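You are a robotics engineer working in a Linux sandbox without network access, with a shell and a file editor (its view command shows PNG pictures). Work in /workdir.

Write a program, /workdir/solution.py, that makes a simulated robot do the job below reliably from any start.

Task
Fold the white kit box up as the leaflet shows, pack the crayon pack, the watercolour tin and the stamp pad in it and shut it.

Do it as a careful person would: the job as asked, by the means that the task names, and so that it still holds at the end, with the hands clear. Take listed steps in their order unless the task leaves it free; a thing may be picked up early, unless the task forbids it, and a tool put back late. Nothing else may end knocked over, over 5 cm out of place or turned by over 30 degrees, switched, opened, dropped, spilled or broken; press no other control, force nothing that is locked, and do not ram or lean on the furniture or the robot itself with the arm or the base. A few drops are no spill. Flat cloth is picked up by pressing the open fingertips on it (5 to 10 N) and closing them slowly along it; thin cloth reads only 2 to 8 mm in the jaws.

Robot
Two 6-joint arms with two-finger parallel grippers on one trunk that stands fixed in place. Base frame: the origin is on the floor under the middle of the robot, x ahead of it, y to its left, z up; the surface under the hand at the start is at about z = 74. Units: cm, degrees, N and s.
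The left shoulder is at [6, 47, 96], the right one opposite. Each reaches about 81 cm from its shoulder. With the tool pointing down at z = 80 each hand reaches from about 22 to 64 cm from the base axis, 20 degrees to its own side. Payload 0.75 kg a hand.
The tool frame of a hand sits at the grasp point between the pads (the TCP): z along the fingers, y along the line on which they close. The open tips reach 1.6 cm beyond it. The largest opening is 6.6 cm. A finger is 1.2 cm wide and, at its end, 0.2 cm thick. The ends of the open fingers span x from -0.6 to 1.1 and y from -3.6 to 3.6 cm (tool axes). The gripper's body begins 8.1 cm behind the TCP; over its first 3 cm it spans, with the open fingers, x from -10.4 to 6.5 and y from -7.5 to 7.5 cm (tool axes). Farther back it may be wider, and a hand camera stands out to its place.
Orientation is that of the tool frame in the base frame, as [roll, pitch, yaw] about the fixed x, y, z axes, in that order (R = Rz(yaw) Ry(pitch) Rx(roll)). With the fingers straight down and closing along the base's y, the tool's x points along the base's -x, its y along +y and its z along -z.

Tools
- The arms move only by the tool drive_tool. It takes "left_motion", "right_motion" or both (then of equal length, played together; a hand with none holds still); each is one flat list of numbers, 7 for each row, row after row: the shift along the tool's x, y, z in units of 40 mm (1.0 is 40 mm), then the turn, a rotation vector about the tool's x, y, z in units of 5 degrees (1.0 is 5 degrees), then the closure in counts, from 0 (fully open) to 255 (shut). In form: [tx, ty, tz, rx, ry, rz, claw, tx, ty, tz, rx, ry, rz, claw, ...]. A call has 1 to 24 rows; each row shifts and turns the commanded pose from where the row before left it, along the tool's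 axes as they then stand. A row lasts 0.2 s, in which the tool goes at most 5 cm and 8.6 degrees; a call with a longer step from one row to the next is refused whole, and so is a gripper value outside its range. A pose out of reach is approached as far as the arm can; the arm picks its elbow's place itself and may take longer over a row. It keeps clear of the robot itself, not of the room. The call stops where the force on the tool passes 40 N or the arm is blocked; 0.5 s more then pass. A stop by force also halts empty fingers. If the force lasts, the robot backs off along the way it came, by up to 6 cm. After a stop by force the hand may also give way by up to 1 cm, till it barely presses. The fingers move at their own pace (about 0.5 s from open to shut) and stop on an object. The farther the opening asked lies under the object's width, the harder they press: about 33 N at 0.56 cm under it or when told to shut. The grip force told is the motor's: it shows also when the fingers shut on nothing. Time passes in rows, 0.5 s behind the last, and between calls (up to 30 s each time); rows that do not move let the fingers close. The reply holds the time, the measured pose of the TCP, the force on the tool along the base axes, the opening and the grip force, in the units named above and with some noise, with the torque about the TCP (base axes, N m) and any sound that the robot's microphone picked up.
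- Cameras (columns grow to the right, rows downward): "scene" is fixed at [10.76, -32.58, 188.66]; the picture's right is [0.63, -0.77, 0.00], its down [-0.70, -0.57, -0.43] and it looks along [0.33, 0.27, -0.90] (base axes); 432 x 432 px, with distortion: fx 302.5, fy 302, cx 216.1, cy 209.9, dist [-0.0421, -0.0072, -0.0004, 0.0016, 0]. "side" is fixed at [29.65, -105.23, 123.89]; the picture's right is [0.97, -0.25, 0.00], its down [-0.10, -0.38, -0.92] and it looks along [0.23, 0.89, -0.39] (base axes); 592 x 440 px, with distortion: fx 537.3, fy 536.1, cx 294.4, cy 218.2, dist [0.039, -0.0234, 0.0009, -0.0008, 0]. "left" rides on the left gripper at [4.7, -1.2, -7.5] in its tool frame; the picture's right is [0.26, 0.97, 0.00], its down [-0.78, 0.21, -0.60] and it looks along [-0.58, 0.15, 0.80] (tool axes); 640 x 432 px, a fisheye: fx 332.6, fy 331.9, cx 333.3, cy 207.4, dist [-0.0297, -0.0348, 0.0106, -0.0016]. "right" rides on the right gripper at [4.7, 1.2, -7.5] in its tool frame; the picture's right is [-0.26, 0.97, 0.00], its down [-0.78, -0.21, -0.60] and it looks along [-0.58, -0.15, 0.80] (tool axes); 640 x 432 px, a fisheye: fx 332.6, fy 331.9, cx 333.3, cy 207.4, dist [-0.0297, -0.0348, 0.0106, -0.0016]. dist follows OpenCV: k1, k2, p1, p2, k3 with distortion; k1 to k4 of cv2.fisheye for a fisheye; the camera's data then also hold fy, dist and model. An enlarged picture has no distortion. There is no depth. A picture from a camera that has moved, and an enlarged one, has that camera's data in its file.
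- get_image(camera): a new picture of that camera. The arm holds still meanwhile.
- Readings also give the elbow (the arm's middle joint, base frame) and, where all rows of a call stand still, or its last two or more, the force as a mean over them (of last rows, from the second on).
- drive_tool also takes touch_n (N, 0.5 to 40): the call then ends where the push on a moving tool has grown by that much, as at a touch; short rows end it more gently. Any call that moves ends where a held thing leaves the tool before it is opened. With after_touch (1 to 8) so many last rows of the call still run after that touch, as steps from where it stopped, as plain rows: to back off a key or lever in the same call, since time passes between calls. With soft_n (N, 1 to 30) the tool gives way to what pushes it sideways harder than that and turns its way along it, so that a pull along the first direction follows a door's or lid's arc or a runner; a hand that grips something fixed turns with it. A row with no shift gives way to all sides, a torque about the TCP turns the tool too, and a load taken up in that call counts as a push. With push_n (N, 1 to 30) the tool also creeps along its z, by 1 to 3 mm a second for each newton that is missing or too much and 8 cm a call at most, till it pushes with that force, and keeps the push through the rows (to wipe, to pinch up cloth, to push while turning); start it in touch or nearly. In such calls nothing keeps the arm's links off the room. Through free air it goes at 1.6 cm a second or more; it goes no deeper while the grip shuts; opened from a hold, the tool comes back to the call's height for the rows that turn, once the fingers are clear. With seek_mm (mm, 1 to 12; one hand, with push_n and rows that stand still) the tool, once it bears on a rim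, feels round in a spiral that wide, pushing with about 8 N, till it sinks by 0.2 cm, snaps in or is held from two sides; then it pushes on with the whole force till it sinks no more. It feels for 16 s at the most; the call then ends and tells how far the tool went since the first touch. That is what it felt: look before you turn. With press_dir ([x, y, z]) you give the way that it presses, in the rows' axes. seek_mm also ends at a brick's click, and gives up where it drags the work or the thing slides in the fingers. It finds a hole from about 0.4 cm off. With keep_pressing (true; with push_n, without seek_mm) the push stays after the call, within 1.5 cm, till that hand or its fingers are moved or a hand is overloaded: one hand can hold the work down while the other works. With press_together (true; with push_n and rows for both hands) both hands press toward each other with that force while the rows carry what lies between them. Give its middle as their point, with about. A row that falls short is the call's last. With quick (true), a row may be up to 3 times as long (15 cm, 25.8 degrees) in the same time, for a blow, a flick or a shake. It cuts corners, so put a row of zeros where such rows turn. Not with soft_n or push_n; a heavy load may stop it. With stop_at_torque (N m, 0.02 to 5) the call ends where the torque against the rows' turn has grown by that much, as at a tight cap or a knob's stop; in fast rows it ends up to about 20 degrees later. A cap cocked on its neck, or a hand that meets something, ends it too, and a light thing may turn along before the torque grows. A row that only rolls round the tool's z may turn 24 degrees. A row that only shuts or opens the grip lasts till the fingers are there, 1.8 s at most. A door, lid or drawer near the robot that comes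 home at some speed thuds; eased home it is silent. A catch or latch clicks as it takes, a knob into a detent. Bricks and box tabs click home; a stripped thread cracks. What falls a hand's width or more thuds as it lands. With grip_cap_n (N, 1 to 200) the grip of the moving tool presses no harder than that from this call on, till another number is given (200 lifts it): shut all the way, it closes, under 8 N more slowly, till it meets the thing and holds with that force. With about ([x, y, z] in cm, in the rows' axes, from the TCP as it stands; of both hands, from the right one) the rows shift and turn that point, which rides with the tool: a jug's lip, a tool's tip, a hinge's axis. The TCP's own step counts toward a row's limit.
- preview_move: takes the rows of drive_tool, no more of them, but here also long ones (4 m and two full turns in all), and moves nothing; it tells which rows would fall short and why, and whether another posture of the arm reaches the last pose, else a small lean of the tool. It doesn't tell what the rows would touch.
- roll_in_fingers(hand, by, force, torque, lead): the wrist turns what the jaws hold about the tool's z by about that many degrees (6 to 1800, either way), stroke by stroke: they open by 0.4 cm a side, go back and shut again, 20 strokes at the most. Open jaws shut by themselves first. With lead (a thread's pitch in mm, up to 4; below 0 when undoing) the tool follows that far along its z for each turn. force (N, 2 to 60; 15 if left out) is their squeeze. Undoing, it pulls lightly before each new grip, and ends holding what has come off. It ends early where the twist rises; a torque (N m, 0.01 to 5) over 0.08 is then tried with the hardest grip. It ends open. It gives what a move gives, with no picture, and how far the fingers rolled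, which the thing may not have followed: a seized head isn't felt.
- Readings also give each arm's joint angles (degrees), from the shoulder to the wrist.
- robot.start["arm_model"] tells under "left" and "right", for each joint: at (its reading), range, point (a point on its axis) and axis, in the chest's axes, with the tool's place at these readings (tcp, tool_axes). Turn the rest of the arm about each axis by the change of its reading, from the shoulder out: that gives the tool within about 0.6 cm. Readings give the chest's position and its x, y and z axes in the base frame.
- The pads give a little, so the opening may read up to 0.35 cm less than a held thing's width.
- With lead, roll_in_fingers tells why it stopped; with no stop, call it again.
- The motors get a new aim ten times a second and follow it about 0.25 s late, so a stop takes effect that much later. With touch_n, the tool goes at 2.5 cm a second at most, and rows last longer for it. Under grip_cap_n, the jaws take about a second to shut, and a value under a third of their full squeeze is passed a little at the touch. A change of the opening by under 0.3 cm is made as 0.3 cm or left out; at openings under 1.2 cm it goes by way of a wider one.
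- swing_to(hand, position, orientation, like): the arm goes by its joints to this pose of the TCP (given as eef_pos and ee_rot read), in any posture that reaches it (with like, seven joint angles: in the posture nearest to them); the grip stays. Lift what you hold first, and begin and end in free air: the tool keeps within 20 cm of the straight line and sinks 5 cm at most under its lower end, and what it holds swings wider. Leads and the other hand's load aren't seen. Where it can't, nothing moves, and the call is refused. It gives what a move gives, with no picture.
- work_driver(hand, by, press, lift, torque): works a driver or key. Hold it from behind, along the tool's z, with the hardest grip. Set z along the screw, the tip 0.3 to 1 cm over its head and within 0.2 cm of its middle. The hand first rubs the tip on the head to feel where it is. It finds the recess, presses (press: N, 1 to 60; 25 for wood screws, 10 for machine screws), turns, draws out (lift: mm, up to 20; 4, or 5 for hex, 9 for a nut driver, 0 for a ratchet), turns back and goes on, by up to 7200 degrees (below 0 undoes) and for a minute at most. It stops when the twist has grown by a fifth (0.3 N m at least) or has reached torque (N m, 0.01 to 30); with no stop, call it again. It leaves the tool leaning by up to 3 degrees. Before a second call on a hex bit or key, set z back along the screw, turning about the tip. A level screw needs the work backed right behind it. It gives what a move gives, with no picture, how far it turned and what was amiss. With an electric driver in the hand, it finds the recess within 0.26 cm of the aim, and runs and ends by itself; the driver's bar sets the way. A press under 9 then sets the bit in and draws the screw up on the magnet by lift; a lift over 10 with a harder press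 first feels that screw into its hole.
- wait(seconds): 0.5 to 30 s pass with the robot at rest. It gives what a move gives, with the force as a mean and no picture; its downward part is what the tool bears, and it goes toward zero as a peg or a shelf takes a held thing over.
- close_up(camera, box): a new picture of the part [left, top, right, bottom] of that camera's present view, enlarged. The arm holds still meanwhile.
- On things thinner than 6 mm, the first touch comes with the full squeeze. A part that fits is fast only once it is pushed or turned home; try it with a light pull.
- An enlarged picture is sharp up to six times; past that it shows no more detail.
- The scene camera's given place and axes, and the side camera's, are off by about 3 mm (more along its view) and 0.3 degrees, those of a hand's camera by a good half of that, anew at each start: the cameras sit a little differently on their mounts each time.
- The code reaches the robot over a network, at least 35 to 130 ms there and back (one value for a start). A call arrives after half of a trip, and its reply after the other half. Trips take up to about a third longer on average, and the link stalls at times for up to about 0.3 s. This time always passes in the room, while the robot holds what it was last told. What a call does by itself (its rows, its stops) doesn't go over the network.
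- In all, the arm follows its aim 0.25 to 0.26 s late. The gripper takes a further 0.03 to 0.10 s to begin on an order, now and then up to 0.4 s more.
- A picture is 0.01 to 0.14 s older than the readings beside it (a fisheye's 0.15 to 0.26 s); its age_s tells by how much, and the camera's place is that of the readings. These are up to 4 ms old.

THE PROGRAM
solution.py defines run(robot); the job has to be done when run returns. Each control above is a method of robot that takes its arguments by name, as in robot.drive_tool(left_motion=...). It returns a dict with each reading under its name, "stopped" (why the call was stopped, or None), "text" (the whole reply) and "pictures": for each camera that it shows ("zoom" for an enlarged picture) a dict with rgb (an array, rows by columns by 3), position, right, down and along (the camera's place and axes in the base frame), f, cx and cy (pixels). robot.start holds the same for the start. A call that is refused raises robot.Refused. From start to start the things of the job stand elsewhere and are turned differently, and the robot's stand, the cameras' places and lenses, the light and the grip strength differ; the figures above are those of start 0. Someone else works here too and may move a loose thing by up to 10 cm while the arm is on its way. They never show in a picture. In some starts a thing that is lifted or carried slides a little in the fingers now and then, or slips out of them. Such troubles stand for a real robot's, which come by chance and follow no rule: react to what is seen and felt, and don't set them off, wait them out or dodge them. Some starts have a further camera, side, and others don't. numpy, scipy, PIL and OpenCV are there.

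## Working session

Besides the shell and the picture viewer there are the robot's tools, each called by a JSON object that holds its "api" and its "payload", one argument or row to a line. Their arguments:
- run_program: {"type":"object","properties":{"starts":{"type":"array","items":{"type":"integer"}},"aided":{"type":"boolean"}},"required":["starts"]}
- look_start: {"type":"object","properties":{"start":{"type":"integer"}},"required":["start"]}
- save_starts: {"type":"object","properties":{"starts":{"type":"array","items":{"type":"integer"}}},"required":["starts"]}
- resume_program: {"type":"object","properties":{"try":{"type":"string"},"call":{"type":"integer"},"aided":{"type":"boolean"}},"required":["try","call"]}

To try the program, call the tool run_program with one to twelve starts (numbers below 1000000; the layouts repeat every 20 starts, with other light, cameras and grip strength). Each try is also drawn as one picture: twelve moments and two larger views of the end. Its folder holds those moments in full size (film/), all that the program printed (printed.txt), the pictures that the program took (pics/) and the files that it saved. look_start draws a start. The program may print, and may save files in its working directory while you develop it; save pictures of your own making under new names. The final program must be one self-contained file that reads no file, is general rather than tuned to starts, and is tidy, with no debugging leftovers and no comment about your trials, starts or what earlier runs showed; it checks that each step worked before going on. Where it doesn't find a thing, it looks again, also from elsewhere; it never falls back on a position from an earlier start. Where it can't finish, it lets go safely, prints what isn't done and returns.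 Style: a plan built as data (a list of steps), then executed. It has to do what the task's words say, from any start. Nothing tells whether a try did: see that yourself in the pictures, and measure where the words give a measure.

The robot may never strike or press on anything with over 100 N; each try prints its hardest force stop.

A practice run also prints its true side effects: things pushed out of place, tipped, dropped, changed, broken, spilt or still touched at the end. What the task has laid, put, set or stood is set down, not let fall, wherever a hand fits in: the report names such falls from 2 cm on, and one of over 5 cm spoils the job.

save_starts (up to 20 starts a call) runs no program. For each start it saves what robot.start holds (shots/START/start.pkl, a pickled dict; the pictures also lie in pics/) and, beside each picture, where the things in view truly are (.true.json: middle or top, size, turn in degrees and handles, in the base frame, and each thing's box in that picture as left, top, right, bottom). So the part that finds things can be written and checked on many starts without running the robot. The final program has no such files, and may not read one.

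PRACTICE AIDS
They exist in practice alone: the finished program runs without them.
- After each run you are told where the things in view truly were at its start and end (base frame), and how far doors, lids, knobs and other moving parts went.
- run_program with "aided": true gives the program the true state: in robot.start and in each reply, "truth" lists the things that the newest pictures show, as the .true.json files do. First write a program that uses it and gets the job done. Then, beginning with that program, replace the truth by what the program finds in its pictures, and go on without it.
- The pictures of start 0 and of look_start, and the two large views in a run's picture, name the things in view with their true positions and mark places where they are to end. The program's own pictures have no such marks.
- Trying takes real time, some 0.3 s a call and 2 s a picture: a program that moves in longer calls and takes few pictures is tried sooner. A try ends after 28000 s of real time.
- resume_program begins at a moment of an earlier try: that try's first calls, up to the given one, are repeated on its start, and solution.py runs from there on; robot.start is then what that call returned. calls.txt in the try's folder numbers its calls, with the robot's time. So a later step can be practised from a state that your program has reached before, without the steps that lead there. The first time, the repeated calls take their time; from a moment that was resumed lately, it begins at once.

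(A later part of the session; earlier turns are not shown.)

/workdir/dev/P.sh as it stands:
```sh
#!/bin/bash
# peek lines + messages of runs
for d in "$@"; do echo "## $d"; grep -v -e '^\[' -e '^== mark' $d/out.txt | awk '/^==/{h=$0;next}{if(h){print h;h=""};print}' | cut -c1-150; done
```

{"api": "run_program", "payload": {
  "starts": [10,15,16,13,9],
  "aided": true
}}

```text
start 10: the program ran to its end; ended at 1019 s after 818 calls; force stops 0; side effects: none; picture: runs/090_start10/film.png
truly, at the start (base frame, cm): white kit box middle [44.8, -3.3, 74.1], turned 151.0 degrees; crayon pack middle [32.3, 32.9, 75.4], turned -85.0 degrees; white kit box inside top [44.8, -3.4, 74.3], turned 151.0 degrees; watercolour tin middle [41.5, 33.2, 75.4], turned -90.0 degrees; stamp pad middle [50.7, 33.6, 75.5], turned -84.0 degrees; white kit box right back ear middle [29.1, -6.8, 74.1], turned to 0.0 degrees (shut 90.0, open 0.0); white kit box right side middle [34.3, 2.6, 74.1], turned to 0.0 degrees (shut 90.0, open 0.0); white kit box right lid wing middle [24.8, -16.7, 74.1], turned to 0.0 degrees (shut 90.0, open 0.0); white kit box back wall middle [39.6, -12.8, 74.1], turned to -0.0 degrees (shut 90.0, open 0.0); white kit box right front ear middle [39.6, 12.0, 74.1], turned to -0.0 degrees (shut 90.0, open 0.0); goods board middle [41.5, 33.2, 74.3], turned -88.0 degrees; white kit box lid middle [34.5, -21.7, 74.1], turned to 0.0 degrees (shut 90.0, open 0.0); white kit box front wall middle [50.1, 6.2, 74.1], turned to -0.0 degrees (shut 90.0, open 0.0); white kit box wall top middle [51.6, 8.8, 74.1], turned to -0.0 degrees (shut 90.0, open 0.0); white kit box left back ear middle [50.1, -18.6, 74.1], turned to 0.0 degrees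 (shut 90.0, open 0.0); white kit box inner wall middle [53.0, 11.3, 74.1], turned to -0.0 degrees (shut 90.0, open 0.0)
truly, at the end (base frame, cm): white kit box middle [38.4, 2.3, 74.1], turned 180.0 degrees; crayon pack middle [32.3, 32.9, 75.4], turned -85.0 degrees; white kit box inside top [38.4, 2.1, 74.3], turned 180.0 degrees; watercolour tin middle [41.5, 33.2, 75.4], turned -90.0 degrees; stamp pad middle [50.7, 33.6, 75.5], turned -84.0 degrees; white kit box lid flap middle [38.2, -24.1, 86.2], turned to 55.2 degrees (shut 90.0, open 0.0); goods board middle [41.5, 33.2, 74.3], turned -88.0 degrees; white kit box wall top middle [38.4, 10.1, 79.5], turned to 79.1 degrees (shut 90.0, open 0.0); white kit box right lid wing middle [29.6, -16.6, 81.9], turned to 98.2 degrees (shut 90.0, open 0.0); white kit box right front ear middle [31.9, 10.1, 76.9], turned to 89.6 degrees (shut 90.0, open 0.0); white kit box front wall middle [38.5, 10.4, 76.8], turned to 89.6 degrees (shut 90.0, open 0.0); white kit box inner wall middle [38.4, 9.7, 77.0], turned to 100.0 degrees (shut 90.0, open 0.0); white kit box lid middle [38.2, -17.4, 80.0], turned to 9.5 degrees (shut 90.0, open 0.0); white kit box left front ear middle [45.0, 10.0, 76.9], turned to 89.6 degrees (shut 90.0, open 0.0); white kit box right side middle [28.9, 2.3, 76.8], turned to 88.8 degrees (shut 90.0, open 0.0); white kit box left lid wing middle [48.1, -16.8, 81.8], turned to 63.1 degrees (shut 90.0, open 0.0)
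truly, parts that move: white kit box right back ear turns from 90 (shut) to 0 (open) degrees: 0 at the start, -1.6 to 155.9 on the way, 89 at the end; white kit box right side turns from 90 (shut) to 0 (open) degrees: 0 at the start, 0 to 135.6 on the way, 88.8 at the end; white kit box right lid wing turns from 90 (shut) to 0 (open) degrees: 0 at the start, 0 to 166.7 on the way, 98.2 at the end; white kit box back wall turns from 90 (shut) to 0 (open) degrees: -0 at the start, -1.1 to 83 on the way, 21.7 at the end; white kit box right front ear turns from 90 (shut) to 0 (open) degrees: -0 at the start, -2 to 144.3 on the way, 89.6 at the end; white kit box lid turns from 90 (shut) to 0 (open) degrees: 0 at the start, -3 to 90.8 on the way, 9.5 at the end; white kit box front wall turns from 90 (shut) to 0 (open) degrees: -0 at the start, -2.3 to 90.6 on the way, 89.6 at the end; white kit box wall top turns from 90 (shut) to 0 (open) degrees: -0 at the start, -0.5 to 81 on the way, 79.1 at the end

start 15: the program ran to its end; ended at 1009 s after 756 calls; force stops 0; side effects: none; picture: runs/090_start15/film.png
truly, at the start (base frame, cm): white kit box middle [39.2, -3.2, 74.1], turned -154.0 degrees; crayon pack middle [36.4, 36.6, 75.4], turned -92.0 degrees; white kit box inside top [39.2, -3.3, 74.3], turned -154.0 degrees; watercolour tin middle [45.6, 35.8, 75.4], turned -97.0 degrees; stamp pad middle [54.8, 35.0, 75.5], turned -91.0 degrees; white kit box right front ear middle [23.6, 1.3, 74.1], turned to -0.0 degrees (shut 90.0, open 0.0); white kit box front wall middle [34.5, 6.6, 74.1], turned to -0.0 degrees (shut 90.0, open 0.0); white kit box wall top middle [33.2, 9.2, 74.1], turned to -0.0 degrees (shut 90.0, open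 0.0); white kit box right side middle [28.3, -8.4, 74.1], turned to 0.0 degrees (shut 90.0, open 0.0); white kit box inner wall middle [31.9, 11.9, 74.1], turned to -0.0 degrees (shut 90.0, open 0.0); white kit box right back ear middle [33.0, -18.1, 74.1], turned to 0.0 degrees (shut 90.0, open 0.0); white kit box left front ear middle [45.3, 11.7, 74.1], turned to -0.0 degrees (shut 90.0, open 0.0); white kit box back wall middle [43.9, -12.9, 74.1], turned to -0.0 degrees (shut 90.0, open 0.0); white kit box left side middle [50.0, 2.1, 74.1], turned to 0.0 degrees (shut 90.0, open 0.0); goods board middle [45.6, 35.8, 74.3], turned -95.0 degrees; white kit box left back ear middle [54.7, -7.6, 74.1], turned to 0.0 degrees (shut 90.0, open 0.0)
truly, at the end (base frame, cm): white kit box middle [38.6, 2.2, 74.1], turned 178.0 degrees; crayon pack middle [36.4, 36.6, 75.4], turned -92.0 degrees; white kit box inside top [38.6, 2.1, 74.3], turned 178.0 degrees; watercolour tin middle [45.6, 35.8, 75.4], turned -97.0 degrees; stamp pad middle [54.8, 35.0, 75.5], turned -91.0 degrees; white kit box lid flap middle [37.7, -24.4, 85.6], turned to 57.7 degrees (shut 90.0, open 0.0); white kit box wall top middle [38.8, 10.1, 79.5], turned to 78.7 degrees (shut 90.0, open 0.0); white kit box right front ear middle [32.3, 10.3, 76.9], turned to 89.6 degrees (shut 90.0, open 0.0); white kit box right lid wing middle [29.3, -16.6, 81.6], turned to 98.7 degrees (shut 90.0, open 0.0); goods board middle [45.6, 35.8, 74.3], turned -95.0 degrees; white kit box front wall middle [38.9, 10.4, 76.8], turned to 89.6 degrees (shut 90.0, open 0.0); white kit box inner wall middle [38.8, 9.7, 77.0], turned to 100.3 degrees (shut 90.0, open 0.0); white kit box lid middle [38.0, -17.6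, 79.7], turned to 9.1 degrees (shut 90.0, open 0.0); white kit box left front ear middle [45.4, 9.9, 76.9], turned to 89.6 degrees (shut 90.0, open 0.0); white kit box right side middle [29.1, 2.5, 76.8], turned to 88.8 degrees (shut 90.0, open 0.0); white kit box left lid wing middle [47.8, -17.3, 81.4], turned to 63.2 degrees (shut 90.0, open 0.0)
truly, parts that move: white kit box right front ear turns from 90 (shut) to 0 (open) degrees: -0 at the start, -1.2 to 146.1 on the way, 89.6 at the end; white kit box front wall turns from 90 (shut) to 0 (open) degrees: -0 at the start, -1.4 to 90.6 on the way, 89.6 at the end; white kit box wall top turns from 90 (shut) to 0 (open) degrees: -0 at the start, -2.3 to 80.3 on the way, 78.7 at the end; white kit box right side turns from 90 (shut) to 0 (open) degrees: 0 at the start, 0 to 135.2 on the way, 88.8 at the end; white kit box inner wall turns from 90 (shut) to 0 (open) degrees: -0 at the start, -0 to 127.8 on the way, 100.3 at the end; white kit box right back ear turns from 90 (shut) to 0 (open) degrees: 0 at the start, -1.4 to 156.9 on the way, 90.9 at the end; white kit box left front ear turns from 90 (shut) to 0 (open) degrees: -0 at the start, -3.8 to 146.5 on the way, 89.6 at the end; white kit box back wall turns from 90 (shut) to 0 (open) degrees: -0 at the start, -1.4 to 84.3 on the way, 20.2 at the end

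start 16: the program ran to its end; ended at 1037 s after 781 calls; force stops 0; side effects: none; picture: runs/090_start16/film.png
truly, at the start (base frame, cm): white kit box middle [43.1, -2.4, 74.1], turned 159.0 degrees; crayon pack middle [35.7, 37.0, 75.4], turned -110.0 degrees; white kit box inside top [43.0, -2.6, 74.3], turned 159.0 degrees; watercolour tin middle [44.1, 33.4, 75.4], turned -115.0 degrees; stamp pad middle [52.6, 29.7, 75.5], turned -109.0 degrees; goods board middle [44.1, 33.4, 74.3], turned -113.0 degrees; white kit box right side middle [31.8, 1.8, 74.1], turned to 0.0 degrees (shut 90.0, open 0.0); white kit box right back ear middle [28.0, -8.2, 74.1], turned to 0.0 degrees (shut 90.0, open 0.0); white kit box inner wall middle [49.0, 13.2, 74.1], turned to -0.0 degrees (shut 90.0, open 0.0); white kit box right front ear middle [35.6, 11.9, 74.1], turned to -0.0 degrees (shut 90.0, open 0.0); white kit box wall top middle [48.0, 10.5, 74.1], turned to -0.0 degrees (shut 90.0, open 0.0); white kit box back wall middle [39.3, -12.6, 74.1], turned to -0.0 degrees (shut 90.0, open 0.0); white kit box front wall middle [46.9, 7.7, 74.1], turned to -0.0 degrees (shut 90.0, open 0.0); white kit box right lid wing middle [25.2, -18.6, 74.1], turned to 0.0 degrees (shut 90.0, open 0.0); white kit box lid middle [35.6, -22.2, 74.1], turned to 0.0 degrees (shut 90.0, open 0.0); white kit box left side middle [54.4, -6.7, 74.1], turned to 0.0 degrees (shut 90.0, open 0.0)
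truly, at the end (base frame, cm): white kit box middle [39.6, 2.3, 74.1], turned -179.0 degrees; crayon pack middle [35.9, 2.4, 75.1], turned -88.0 degrees; white kit box inside top [39.6, 2.1, 74.3], turned -179.0 degrees; watercolour tin middle [43.1, 2.6, 75.1], turned -88.0 degrees; stamp pad middle [39.4, 2.0, 76.9], turned -89.0 degrees; goods board middle [44.2, 33.3, 74.3], turned -113.0 degrees; white kit box wall top middle [39.5, 10.1, 79.5], turned to 79.7 degrees (shut 90.0, open 0.0); white kit box right front ear middle [33.0, 10.0, 76.8], turned to 89.6 degrees (shut 90.0, open 0.0); white kit box front wall middle [39.5, 10.4, 76.8], turned to 89.6 degrees (shut 90.0, open 0.0); white kit box inner wall middle [39.5, 9.7, 77.0], turned to 99.4 degrees (shut 90.0, open 0.0); white kit box lid flap middle [39.5, 9.3, 76.6], turned to 85.2 degrees (shut 90.0, open 0.0); white kit box left front ear middle [45.9, 10.2, 76.8], turned to 89.6 degrees (shut 90.0, open 0.0); white kit box right side middle [30.2, 2.1, 76.8], turned to 89.7 degrees (shut 90.0, open 0.0); white kit box right lid wing middle [31.0, 1.7, 77.1], turned to 99.5 degrees (shut 90.0, open 0.0); white kit box lid middle [39.6, 1.6, 79.1], turned to 94.6 degrees (shut 90.0, open 0.0); white kit box left lid wing middle [48.2, 2.0, 77.1], turned to 100.7 degrees (shut 90.0, open 0.0)
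truly, parts that move: white kit box right side turns from 90 (shut) to 0 (open) degrees: 0 at the start, 0 to 134.5 on the way, 89.7 at the end; white kit box right back ear turns from 90 (shut) to 0 (open) degrees: 0 at the start, -0.5 to 157 on the way, 89.7 at the end; white kit box inner wall turns from 90 (shut) to 0 (open) degrees: -0 at the start, -0 to 130.2 on the way, 99.4 at the end; white kit box right front ear turns from 90 (shut) to 0 (open) degrees: -0 at the start, -0.5 to 146.5 on the way, 89.6 at the end; white kit box wall top turns from 90 (shut) to 0 (open) degrees: -0 at the start, -0.7 to 81.4 on the way, 79.7 at the end; white kit box back wall turns from 90 (shut) to 0 (open) degrees: -0 at the start, -1.2 to 90 on the way, 87.8 at the end; white kit box front wall turns from 90 (shut) to 0 (open) degrees: -0 at the start, -2.3 to 90.6 on the way, 89.6 at the end; white kit box right lid wing turns from 90 (shut) to 0 (open) degrees: 0 at the start, 0 to 171.5 on the way, 99.5 at the end

start 13: the program ran to its end; ended at 1104 s after 876 calls; force stops 1, the hardest at 56 N; side effects: none; picture: runs/090_start13/film.png
truly, at the start (base frame, cm): white kit box middle [39.9, -0.3, 74.1], turned -152.0 degrees; crayon pack middle [37.3, 30.4, 75.4], turned -79.0 degrees; white kit box inside top [40.0, -0.5, 74.3], turned -152.0 degrees; watercolour tin middle [46.4, 31.6, 75.4], turned -84.0 degrees; stamp pad middle [55.5, 32.9, 75.5], turned -78.0 degrees; white kit box right side middle [29.2, -5.9, 74.1], turned to 0.0 degrees (shut 90.0, open 0.0); white kit box back wall middle [45.0, -9.9, 74.1], turned to -0.0 degrees (shut 90.0, open 0.0); white kit box front wall middle [34.8, 9.3, 74.1], turned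 to -0.0 degrees (shut 90.0, open 0.0); white kit box right back ear middle [34.3, -15.4, 74.1], turned to 0.0 degrees (shut 90.0, open 0.0); white kit box right front ear middle [24.2, 3.6, 74.1], turned to -0.0 degrees (shut 90.0, open 0.0); white kit box wall top middle [33.4, 11.9, 74.1], turned to -0.0 degrees (shut 90.0, open 0.0); white kit box left side middle [50.6, 5.3, 74.1], turned to 0.0 degrees (shut 90.0, open 0.0); white kit box inner wall middle [32.1, 14.5, 74.1], turned to -0.0 degrees (shut 90.0, open 0.0); white kit box left back ear middle [55.6, -4.2, 74.1], turned to 0.0 degrees (shut 90.0, open 0.0); white kit box left front ear middle [45.5, 14.8, 74.1], turned to -0.0 degrees (shut 90.0, open 0.0); white kit box lid middle [49.8, -19.0, 74.1], turned to -0.0 degrees (shut 90.0, open 0.0)
truly, at the end (base frame, cm): white kit box middle [38.7, 2.3, 74.1], turned -177.0 degrees; crayon pack middle [35.0, 2.2, 75.1], turned -86.0 degrees; white kit box inside top [38.7, 2.1, 74.3], turned -177.0 degrees; watercolour tin middle [42.1, 2.7, 75.1], turned -86.0 degrees; stamp pad middle [38.0, 2.7, 76.9], turned -87.0 degrees; white kit box wall top middle [38.3, 10.1, 79.5], turned to 78.6 degrees (shut 90.0, open 0.0); goods board middle [46.5, 31.6, 74.3], turned -82.0 degrees; white kit box right front ear middle [31.8, 9.7, 76.8], turned to 89.6 degrees (shut 90.0, open 0.0); white kit box front wall middle [38.2, 10.4, 76.8], turned to 89.6 degrees (shut 90.0, open 0.0); white kit box inner wall middle [38.3, 9.7, 77.0], turned to 100.5 degrees (shut 90.0, open 0.0); white kit box lid flap middle [38.3, 9.3, 76.7], turned to 85.9 degrees (shut 90.0, open 0.0); white kit box left front ear middle [44.7, 10.4, 76.8], turned to 89.6 degrees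 (shut 90.0, open 0.0); white kit box lid middle [38.7, 1.6, 79.2], turned to 93.9 degrees (shut 90.0, open 0.0); white kit box right side middle [29.3, 1.7, 76.8], turned to 89.7 degrees (shut 90.0, open 0.0); white kit box right lid wing middle [30.0, 1.4, 77.1], turned to 96.4 degrees (shut 90.0, open 0.0); white kit box left lid wing middle [47.3, 2.3, 77.2], turned to 101.0 degrees (shut 90.0, open 0.0)
truly, parts that move: white kit box right side turns from 90 (shut) to 0 (open) degrees: 0 at the start, 0 to 135.9 on the way, 89.7 at the end; white kit box back wall turns from 90 (shut) to 0 (open) degrees: -0 at the start, -2 to 90.6 on the way, 88 at the end; white kit box front wall turns from 90 (shut) to 0 (open) degrees: -0 at the start, -2 to 90.6 on the way, 89.6 at the end; white kit box right back ear turns from 90 (shut) to 0 (open) degrees: 0 at the start, -2 to 158.4 on the way, 92 at the end; white kit box right front ear turns from 90 (shut) to 0 (open) degrees: -0 at the start, -2 to 147.6 on the way, 89.6 at the end; white kit box wall top turns from 90 (shut) to 0 (open) degrees: -0 at the start, -2.2 to 80.9 on the way, 78.6 at the end; white kit box left side turns from 90 (shut) to 0 (open) degrees: 0 at the start, 0 to 136.2 on the way, 89.7 at the end; white kit box inner wall turns from 90 (shut) to 0 (open) degrees: -0 at the start, -0 to 137.4 on the way, 100.5 at the end

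start 9: the program ran to its end; ended at 1075 s after 879 calls; force stops 0; side effects: none; picture: runs/090_start9/film.png
truly, at the start (base frame, cm): white kit box middle [44.3, -3.9, 74.1], turned 152.0 degrees; crayon pack middle [41.2, 30.6, 75.4], turned -85.0 degrees; white kit box inside top [44.2, -4.0, 74.3], turned 152.0 degrees; watercolour tin middle [50.4, 31.0, 75.4], turned -90.0 degrees; stamp pad middle [59.6, 31.4, 75.5], turned -84.0 degrees; white kit box right back ear middle [28.6, -7.6, 74.1], turned to 0.0 degrees (shut 90.0, open 0.0); white kit box right side middle [33.7, 1.9, 74.1], turned to 0.0 degrees (shut 90.0, open 0.0); white kit box back wall middle [39.1, -13.4, 74.1], turned to -0.0 degrees (shut 90.0, open 0.0); white kit box right lid wing middle [24.4, -17.5, 74.1], turned to 0.0 degrees (shut 90.0, open 0.0); white kit box right front ear middle [38.8, 11.3, 74.1], turned to -0.0 degrees (shut 90.0, open 0.0); white kit box lid middle [34.2, -22.5, 74.1], turned to 0.0 degrees (shut 90.0, open 0.0); white kit box front wall middle [49.4, 5.7, 74.1], turned to -0.0 degrees (shut 90.0, open 0.0); goods board middle [50.4, 31.0, 74.3], turned -88.0 degrees; white kit box wall top middle [50.8, 8.3, 74.1], turned to -0.0 degrees (shut 90.0, open 0.0); white kit box left back ear middle [49.7, -19.1, 74.1], turned to 0.0 degrees (shut 90.0, open 0.0); white kit box left side middle [54.9, -9.6, 74.1], turned to 0.0 degrees (shut 90.0, open 0.0)
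truly, at the end (base frame, cm): white kit box middle [38.3, 2.0, 74.1], turned -178.0 degrees; crayon pack middle [34.6, 1.9, 75.1], turned -89.0 degrees; white kit box inside top [38.3, 1.8, 74.3], turned -178.0 degrees; watercolour tin middle [41.7, 2.5, 75.1], turned -88.0 degrees; stamp pad middle [38.3, 2.8, 76.9], turned -88.0 degrees; white kit box wall top middle [38.0, 9.8, 79.5], turned to 80.0 degrees (shut 90.0, open 0.0); white kit box right front ear middle [31.6, 9.6, 76.8], turned to 89.6 degrees (shut 90.0, open 0.0); white kit box front wall middle [38.0, 10.2, 76.8], turned to 89.6 degrees (shut 90.0, open 0.0); white kit box inner wall middle [38.1, 9.5, 77.0], turned to 99.1 degrees (shut 90.0, open 0.0); white kit box lid flap middle [38.1, 9.1, 76.6], turned to 86.3 degrees (shut 90.0, open 0.0); goods board middle [50.4, 31.0, 74.3], turned -88.0 degrees; white kit box left front ear middle [44.5, 10.0, 76.8], turned to 89.6 degrees (shut 90.0, open 0.0); white kit box lid middle [38.3, 1.4, 79.1], turned to 93.7 degrees (shut 90.0, open 0.0); white kit box right side middle [28.9, 1.7, 76.8], turned to 89.6 degrees (shut 90.0, open 0.0); white kit box right lid wing middle [29.7, 1.4, 77.1], turned to 101.2 degrees (shut 90.0, open 0.0); white kit box left lid wing middle [46.9, 1.9, 77.1], turned to 100.3 degrees (shut 90.0, open 0.0)
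truly, parts that move: white kit box right back ear turns from 90 (shut) to 0 (open) degrees: 0 at the start, -5.1 to 157.9 on the way, 89.5 at the end; white kit box right side turns from 90 (shut) to 0 (open) degrees: 0 at the start, 0 to 138 on the way, 89.6 at the end; white kit box back wall turns from 90 (shut) to 0 (open) degrees: -0 at the start, -1.4 to 90.5 on the way, 88.8 at the end; white kit box right lid wing turns from 90 (shut) to 0 (open) degrees: 0 at the start, 0 to 172 on the way, 101.2 at the end; white kit box right front ear turns from 90 (shut) to 0 (open) degrees: -0 at the start, -5 to 147.4 on the way, 89.6 at the end; white kit box lid turns from 90 (shut) to 0 (open) degrees: 0 at the start, -3 to 93.7 on the way, 93.7 at the end; white kit box front wall turns from 90 (shut) to 0 (open) degrees: -0 at the start, -1.9 to 90.6 on the way, 89.6 at the end; white kit box wall top turns from 90 (shut) to 0 (open) degrees: -0 at the start, -1.8 to 81.4 on the way, 80 at the end
```

```bash
cd /workdir && dev/P.sh runs/090_start10 | tail -80
```

```text
## runs/090_start10
== roll the inner wall over
  ~397 wait 81 11 115 90 90 89 89 d[0.3 0.4]  L 5.2 2.4 3.2 w0.0 F5 R -5.6 7.2 3.7 w3.5 F-3
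  ~401 wait 85 11 121 89 89 89 89 d[0.3 0.4]  L 5.2 2.5 3.1 w0.0 F4 R -5.6 7.1 3.3 w3.0 F8
  [402] TXT stopped in row 1 (right hand): the held thing left the tool; the commanded pose is now the measured one
  ~406 wait 90 11 134 88 88 90 90 d[0.6 0.4]  L 5.0 2.1 3.2 w0.0 F-1 R -5.8 6.9 2.3 w2.6 F0
  [408] TXT stopped in row 1 (right hand): the held thing left the tool; the commanded pose is now the measured one
  ~412 wait 90 15 133 88 88 90 90 d[0.3 0.1]  R -5.7 7.0 2.2 w2.3 F4
  ~416 wait 90 15 134 88 88 90 90 d[ 0.2 -0. ]  R -5.7 7.0 2.2 w2.2 F0
  ~420 wait 90 20 133 88 88 90 90 d[-0.1  0.1]  R -5.7 7.1 2.2 w1.9 F1
  ~424 wait 90 26 132 89 89 90 90 d[-0.1  0.2] up[0. 2.] R -5.7 7.2 2.3 w1.7 F1
  ~427 jaws 90 37 129 89 89 90 90 d[-0.1 -0. ]  R -5.7 7.4 2.2 w1.3 F2
  ~444 wait 90 58 121 88 88 90 90 d[0.2 0. ]  L 4.8 5.4 5.6 w0.0 F16 R -5.4 7.9 2.7 w0.8 F3
  ~451 wait 90 62 118 88 88 90 90 d[0.2 0.1]  L 4.8 5.4 5.6 w0.0 F17 R -5.5 7.9 2.7 w0.8 F6
  ~458 wait 90 71 109 88 88 90 90 d[0.2 0.1]  L 4.8 5.3 5.5 w0.0 F20 R -5.5 7.9 2.6 w0.8 F3
  ~465 wait 90 76 104 89 89 90 90 d[0.2 0.1]  L 4.8 5.3 5.5 w0.0 F18 R -5.5 7.9 2.7 w0.8 F-0
  [468] TXT heard: click, click
  ~472 wait 90 81 99 89 89 90 90 d[0.2 0.1]  L 4.8 5.3 5.4 w0.0 F21 R -5.6 7.9 2.7 w0.8 F5
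== flatten the wings
  ~614 go back=21 lid=-0 flap=55 NW=163 FW=63 th 3 R in lid [ -5.9 -22.2   1.1] [-8. -4.  6.]
  ~618 wait back=21 lid=-0 flap=55 NW=167 FW=63 th 3 R in lid [ -6.1 -22.5   0.8] [1. 3. 5.]
  ~622 go back=21 lid=5 flap=55 NW=98 FW=63 th 3 R in lid [ -9.  -20.2   6.8] [ 7.  4. -3.]
  ~625 go back=21 lid=5 flap=54 NW=98 FW=63 th 3 R in lid [-13.4 -20.8  11.3] [ 0. -1. -6.]
  ~638 go back=21 lid=5 flap=55 NW=98 FW=63 th 3 R in lid [  5.5 -22.4   0.2] [4. 1. 3.]
  ~642 wait back=21 lid=4 flap=55 NW=98 FW=63 th 3 R in lid [  4.9 -22.6  -0.5] [1. 0. 2.]
  ~646 go back=21 lid=5 flap=55 NW=98 FW=63 th 3 R in lid [  8.7 -22.6   3.4] [-10.  -5.   1.]
  ~649 go back=21 lid=5 flap=55 NW=98 FW=63 th 3 R in lid [ 13.2 -23.    8.1] [-1. -1. -4.]
  ~683 go back=21 lid=9 flap=55 NW=98 FW=63 th -0 R in lid [  5.6 -22.4  -0.4] [2. 1. 3.]
  ~687 wait back=21 lid=4 flap=55 NW=98 FW=63 th -0 R in lid [  5.  -22.6  -0.6] [1. 0. 2.]
  ~691 go back=21 lid=5 flap=55 NW=98 FW=63 th -0 R in lid [  8.8 -22.4   3.7] [-10.  -5.   1.]
  ~694 go back=21 lid=5 flap=55 NW=98 FW=63 th -0 R in lid [ 13.2 -22.8   8.4] [-2. -1. -5.]
  ~728 go back=21 lid=9 flap=55 NW=98 FW=63 th -4 R in lid [  5.7 -22.4  -0.4] [2. 1. 3.]
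  ~732 wait back=21 lid=4 flap=55 NW=98 FW=63 th -4 R in lid [  5.1 -22.6  -0.5] [-0. -0.  4.]
  ~736 go back=21 lid=5 flap=55 NW=98 FW=63 th -4 R in lid [  8.9 -22.4   3.8] [-9. -4.  0.]
  ~739 go back=21 lid=5 flap=56 NW=98 FW=63 th -4 R in lid [ 13.4 -22.7   8.7] [-2.  0. -4.]
  ~793 go back=21 lid=9 flap=55 NW=98 FW=63 th 2 R in lid [  5.5 -22.4  -0.4] [2. 1. 3.]
  ~797 wait back=21 lid=4 flap=55 NW=98 FW=63 th 2 R in lid [  5.  -22.7  -0.6] [ 0. -0.  3.]
  ~801 go back=21 lid=5 flap=55 NW=98 FW=63 th 2 R in lid [  8.8 -22.4   3.7] [-10.  -5.   2.]
  ~804 go back=21 lid=5 flap=55 NW=98 FW=63 th 2 R in lid [ 13.4 -23.    8.5] [-2. -0. -5.]
NOT DONE flatten the wings
END [38.4  1.8 74.1] th -1 up [-0. -0.] front=89 top=80 inner=100 back=24 lid=6 flap=57 near=89 NFE=90 NBE=89 NW=99 far=89 FFE=90 FBE=90 FW=64 real 22
```

```bash
cd /workdir && wc -l src/*.py && grep -n "def " src/e_steps.py
```

```text
  222 src/a_geometry.py
  179 src/b_box.py
  410 src/c_vision.py
  281 src/d_arms.py
  764 src/e_steps.py
  122 src/f_plan.py
 1978 total
13:def pinch(box, grip, opening=0.0):
19:def ear_grip(hand, ear, heading, face):
23:def held(box, grips):
27:def way_in(box, grip, opening=4.0, depth=6.0):
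35:def grip_ease(grip, box, states):
39:def first_easy(options, ease, enough=0.6):
51:def variants(grip):
56:def distance_to(box, place):
64:    def __init__(self, robot):
71:    def see(self, expected=None, hands=(), lost=False):
80:    def find(self, goods, expected=None, hands=(), spread=GOODS_SPREAD):
87:    def search(self, look):
98:    def easiest(self, hand, ways, yielding=False):
100:        def ease(way):
110:    def approach(self, ways):
122:    def take(self, grips, states=lambda box: [], opening=4.5, depth=6.0):
124:        def way(grip):
136:    def shut_on(self, grips):
141:    def check_hold(self):
148:    def carry(self, states, pace=2.5):
166:    def release(self, hands, opening=3.2, depth=6.0):
171:    def hold_down(self, hand, spot, axes, force):
173:        def finger(box):
181:    def park(self, hands=HANDS):
191:def drag(job, place):
197:    def finger(box, spot, axes):
200:    def land(hand):
226:def make_handle(job, overhang_at, bend_at):
233:    def outside(box):
253:def tilted(box, side, degrees, pivot=14.0):
258:def raise_side(job, wall, heading, tilt, tilt_at, fold_at, leave_at):
263:    def raising(box):
266:    def lowering(box):
291:def fold_ears(job, grips, fold_at, leave_at):
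293:    def bent(box, place, share):
296:    def folding(box):
310:def sliding(box, place):
314:def handles(box):
323:def bring(job, place, tolerance):
344:def crease_back(job, tip_at, leave_at):
346:    def tipping(box):
365:def hold_base(job):
370:def raise_front(job, fold_at):
372:    def raising(box):
389:def rolled(box, front, slope):
394:def tip_height(job, hand):
398:def rock_inner_wall(job):
414:def push_inner_wall(job):
422:    def finger(box):
425:    def rolling(box):
443:def straddle_wall(job):
450:    def straddle(box, inside, outside, height):
471:def press_home(job):
475:    def on_ridge(box):
496:def roll_over(job):
515:def on_its_back(box):
520:def hold_back_wall(job, force):
527:def raise_lid(job, hold_at, leave_at):
529:    def swinging(box):
543:def bending(box, panel, fold_at, leave_at, over=115):
551:def fold_lid_edge(job, grip, **fold):
560:def flatten_wings(job):
564:    def strokes(wing, turn, dip, roll):
565:        def way(box):
590:def square_ear(job, ear):
592:    def folding(box):
605:def riding(state, before, after):
611:def check_carried(job, goods):
616:def set_down(job, goods, pose):
627:def pack(job, goods, spot):
631:    def taking(lying, turn, dip):
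637:    def placing(box, dip):
671:def fork(box, upper, lower, roll):
678:def raise_back(job):
680:    def pushes(roll):
681:        def way(box):
698:def lid_angle(box):
703:def span_back(job):
705:    def pushes(roll):
706:        def way(box):
717:def tucking(box, roll):
719:    def top(lid):
722:    def side(lid, flap):
732:def shut_lid(job):
736:    def check_lid():
```

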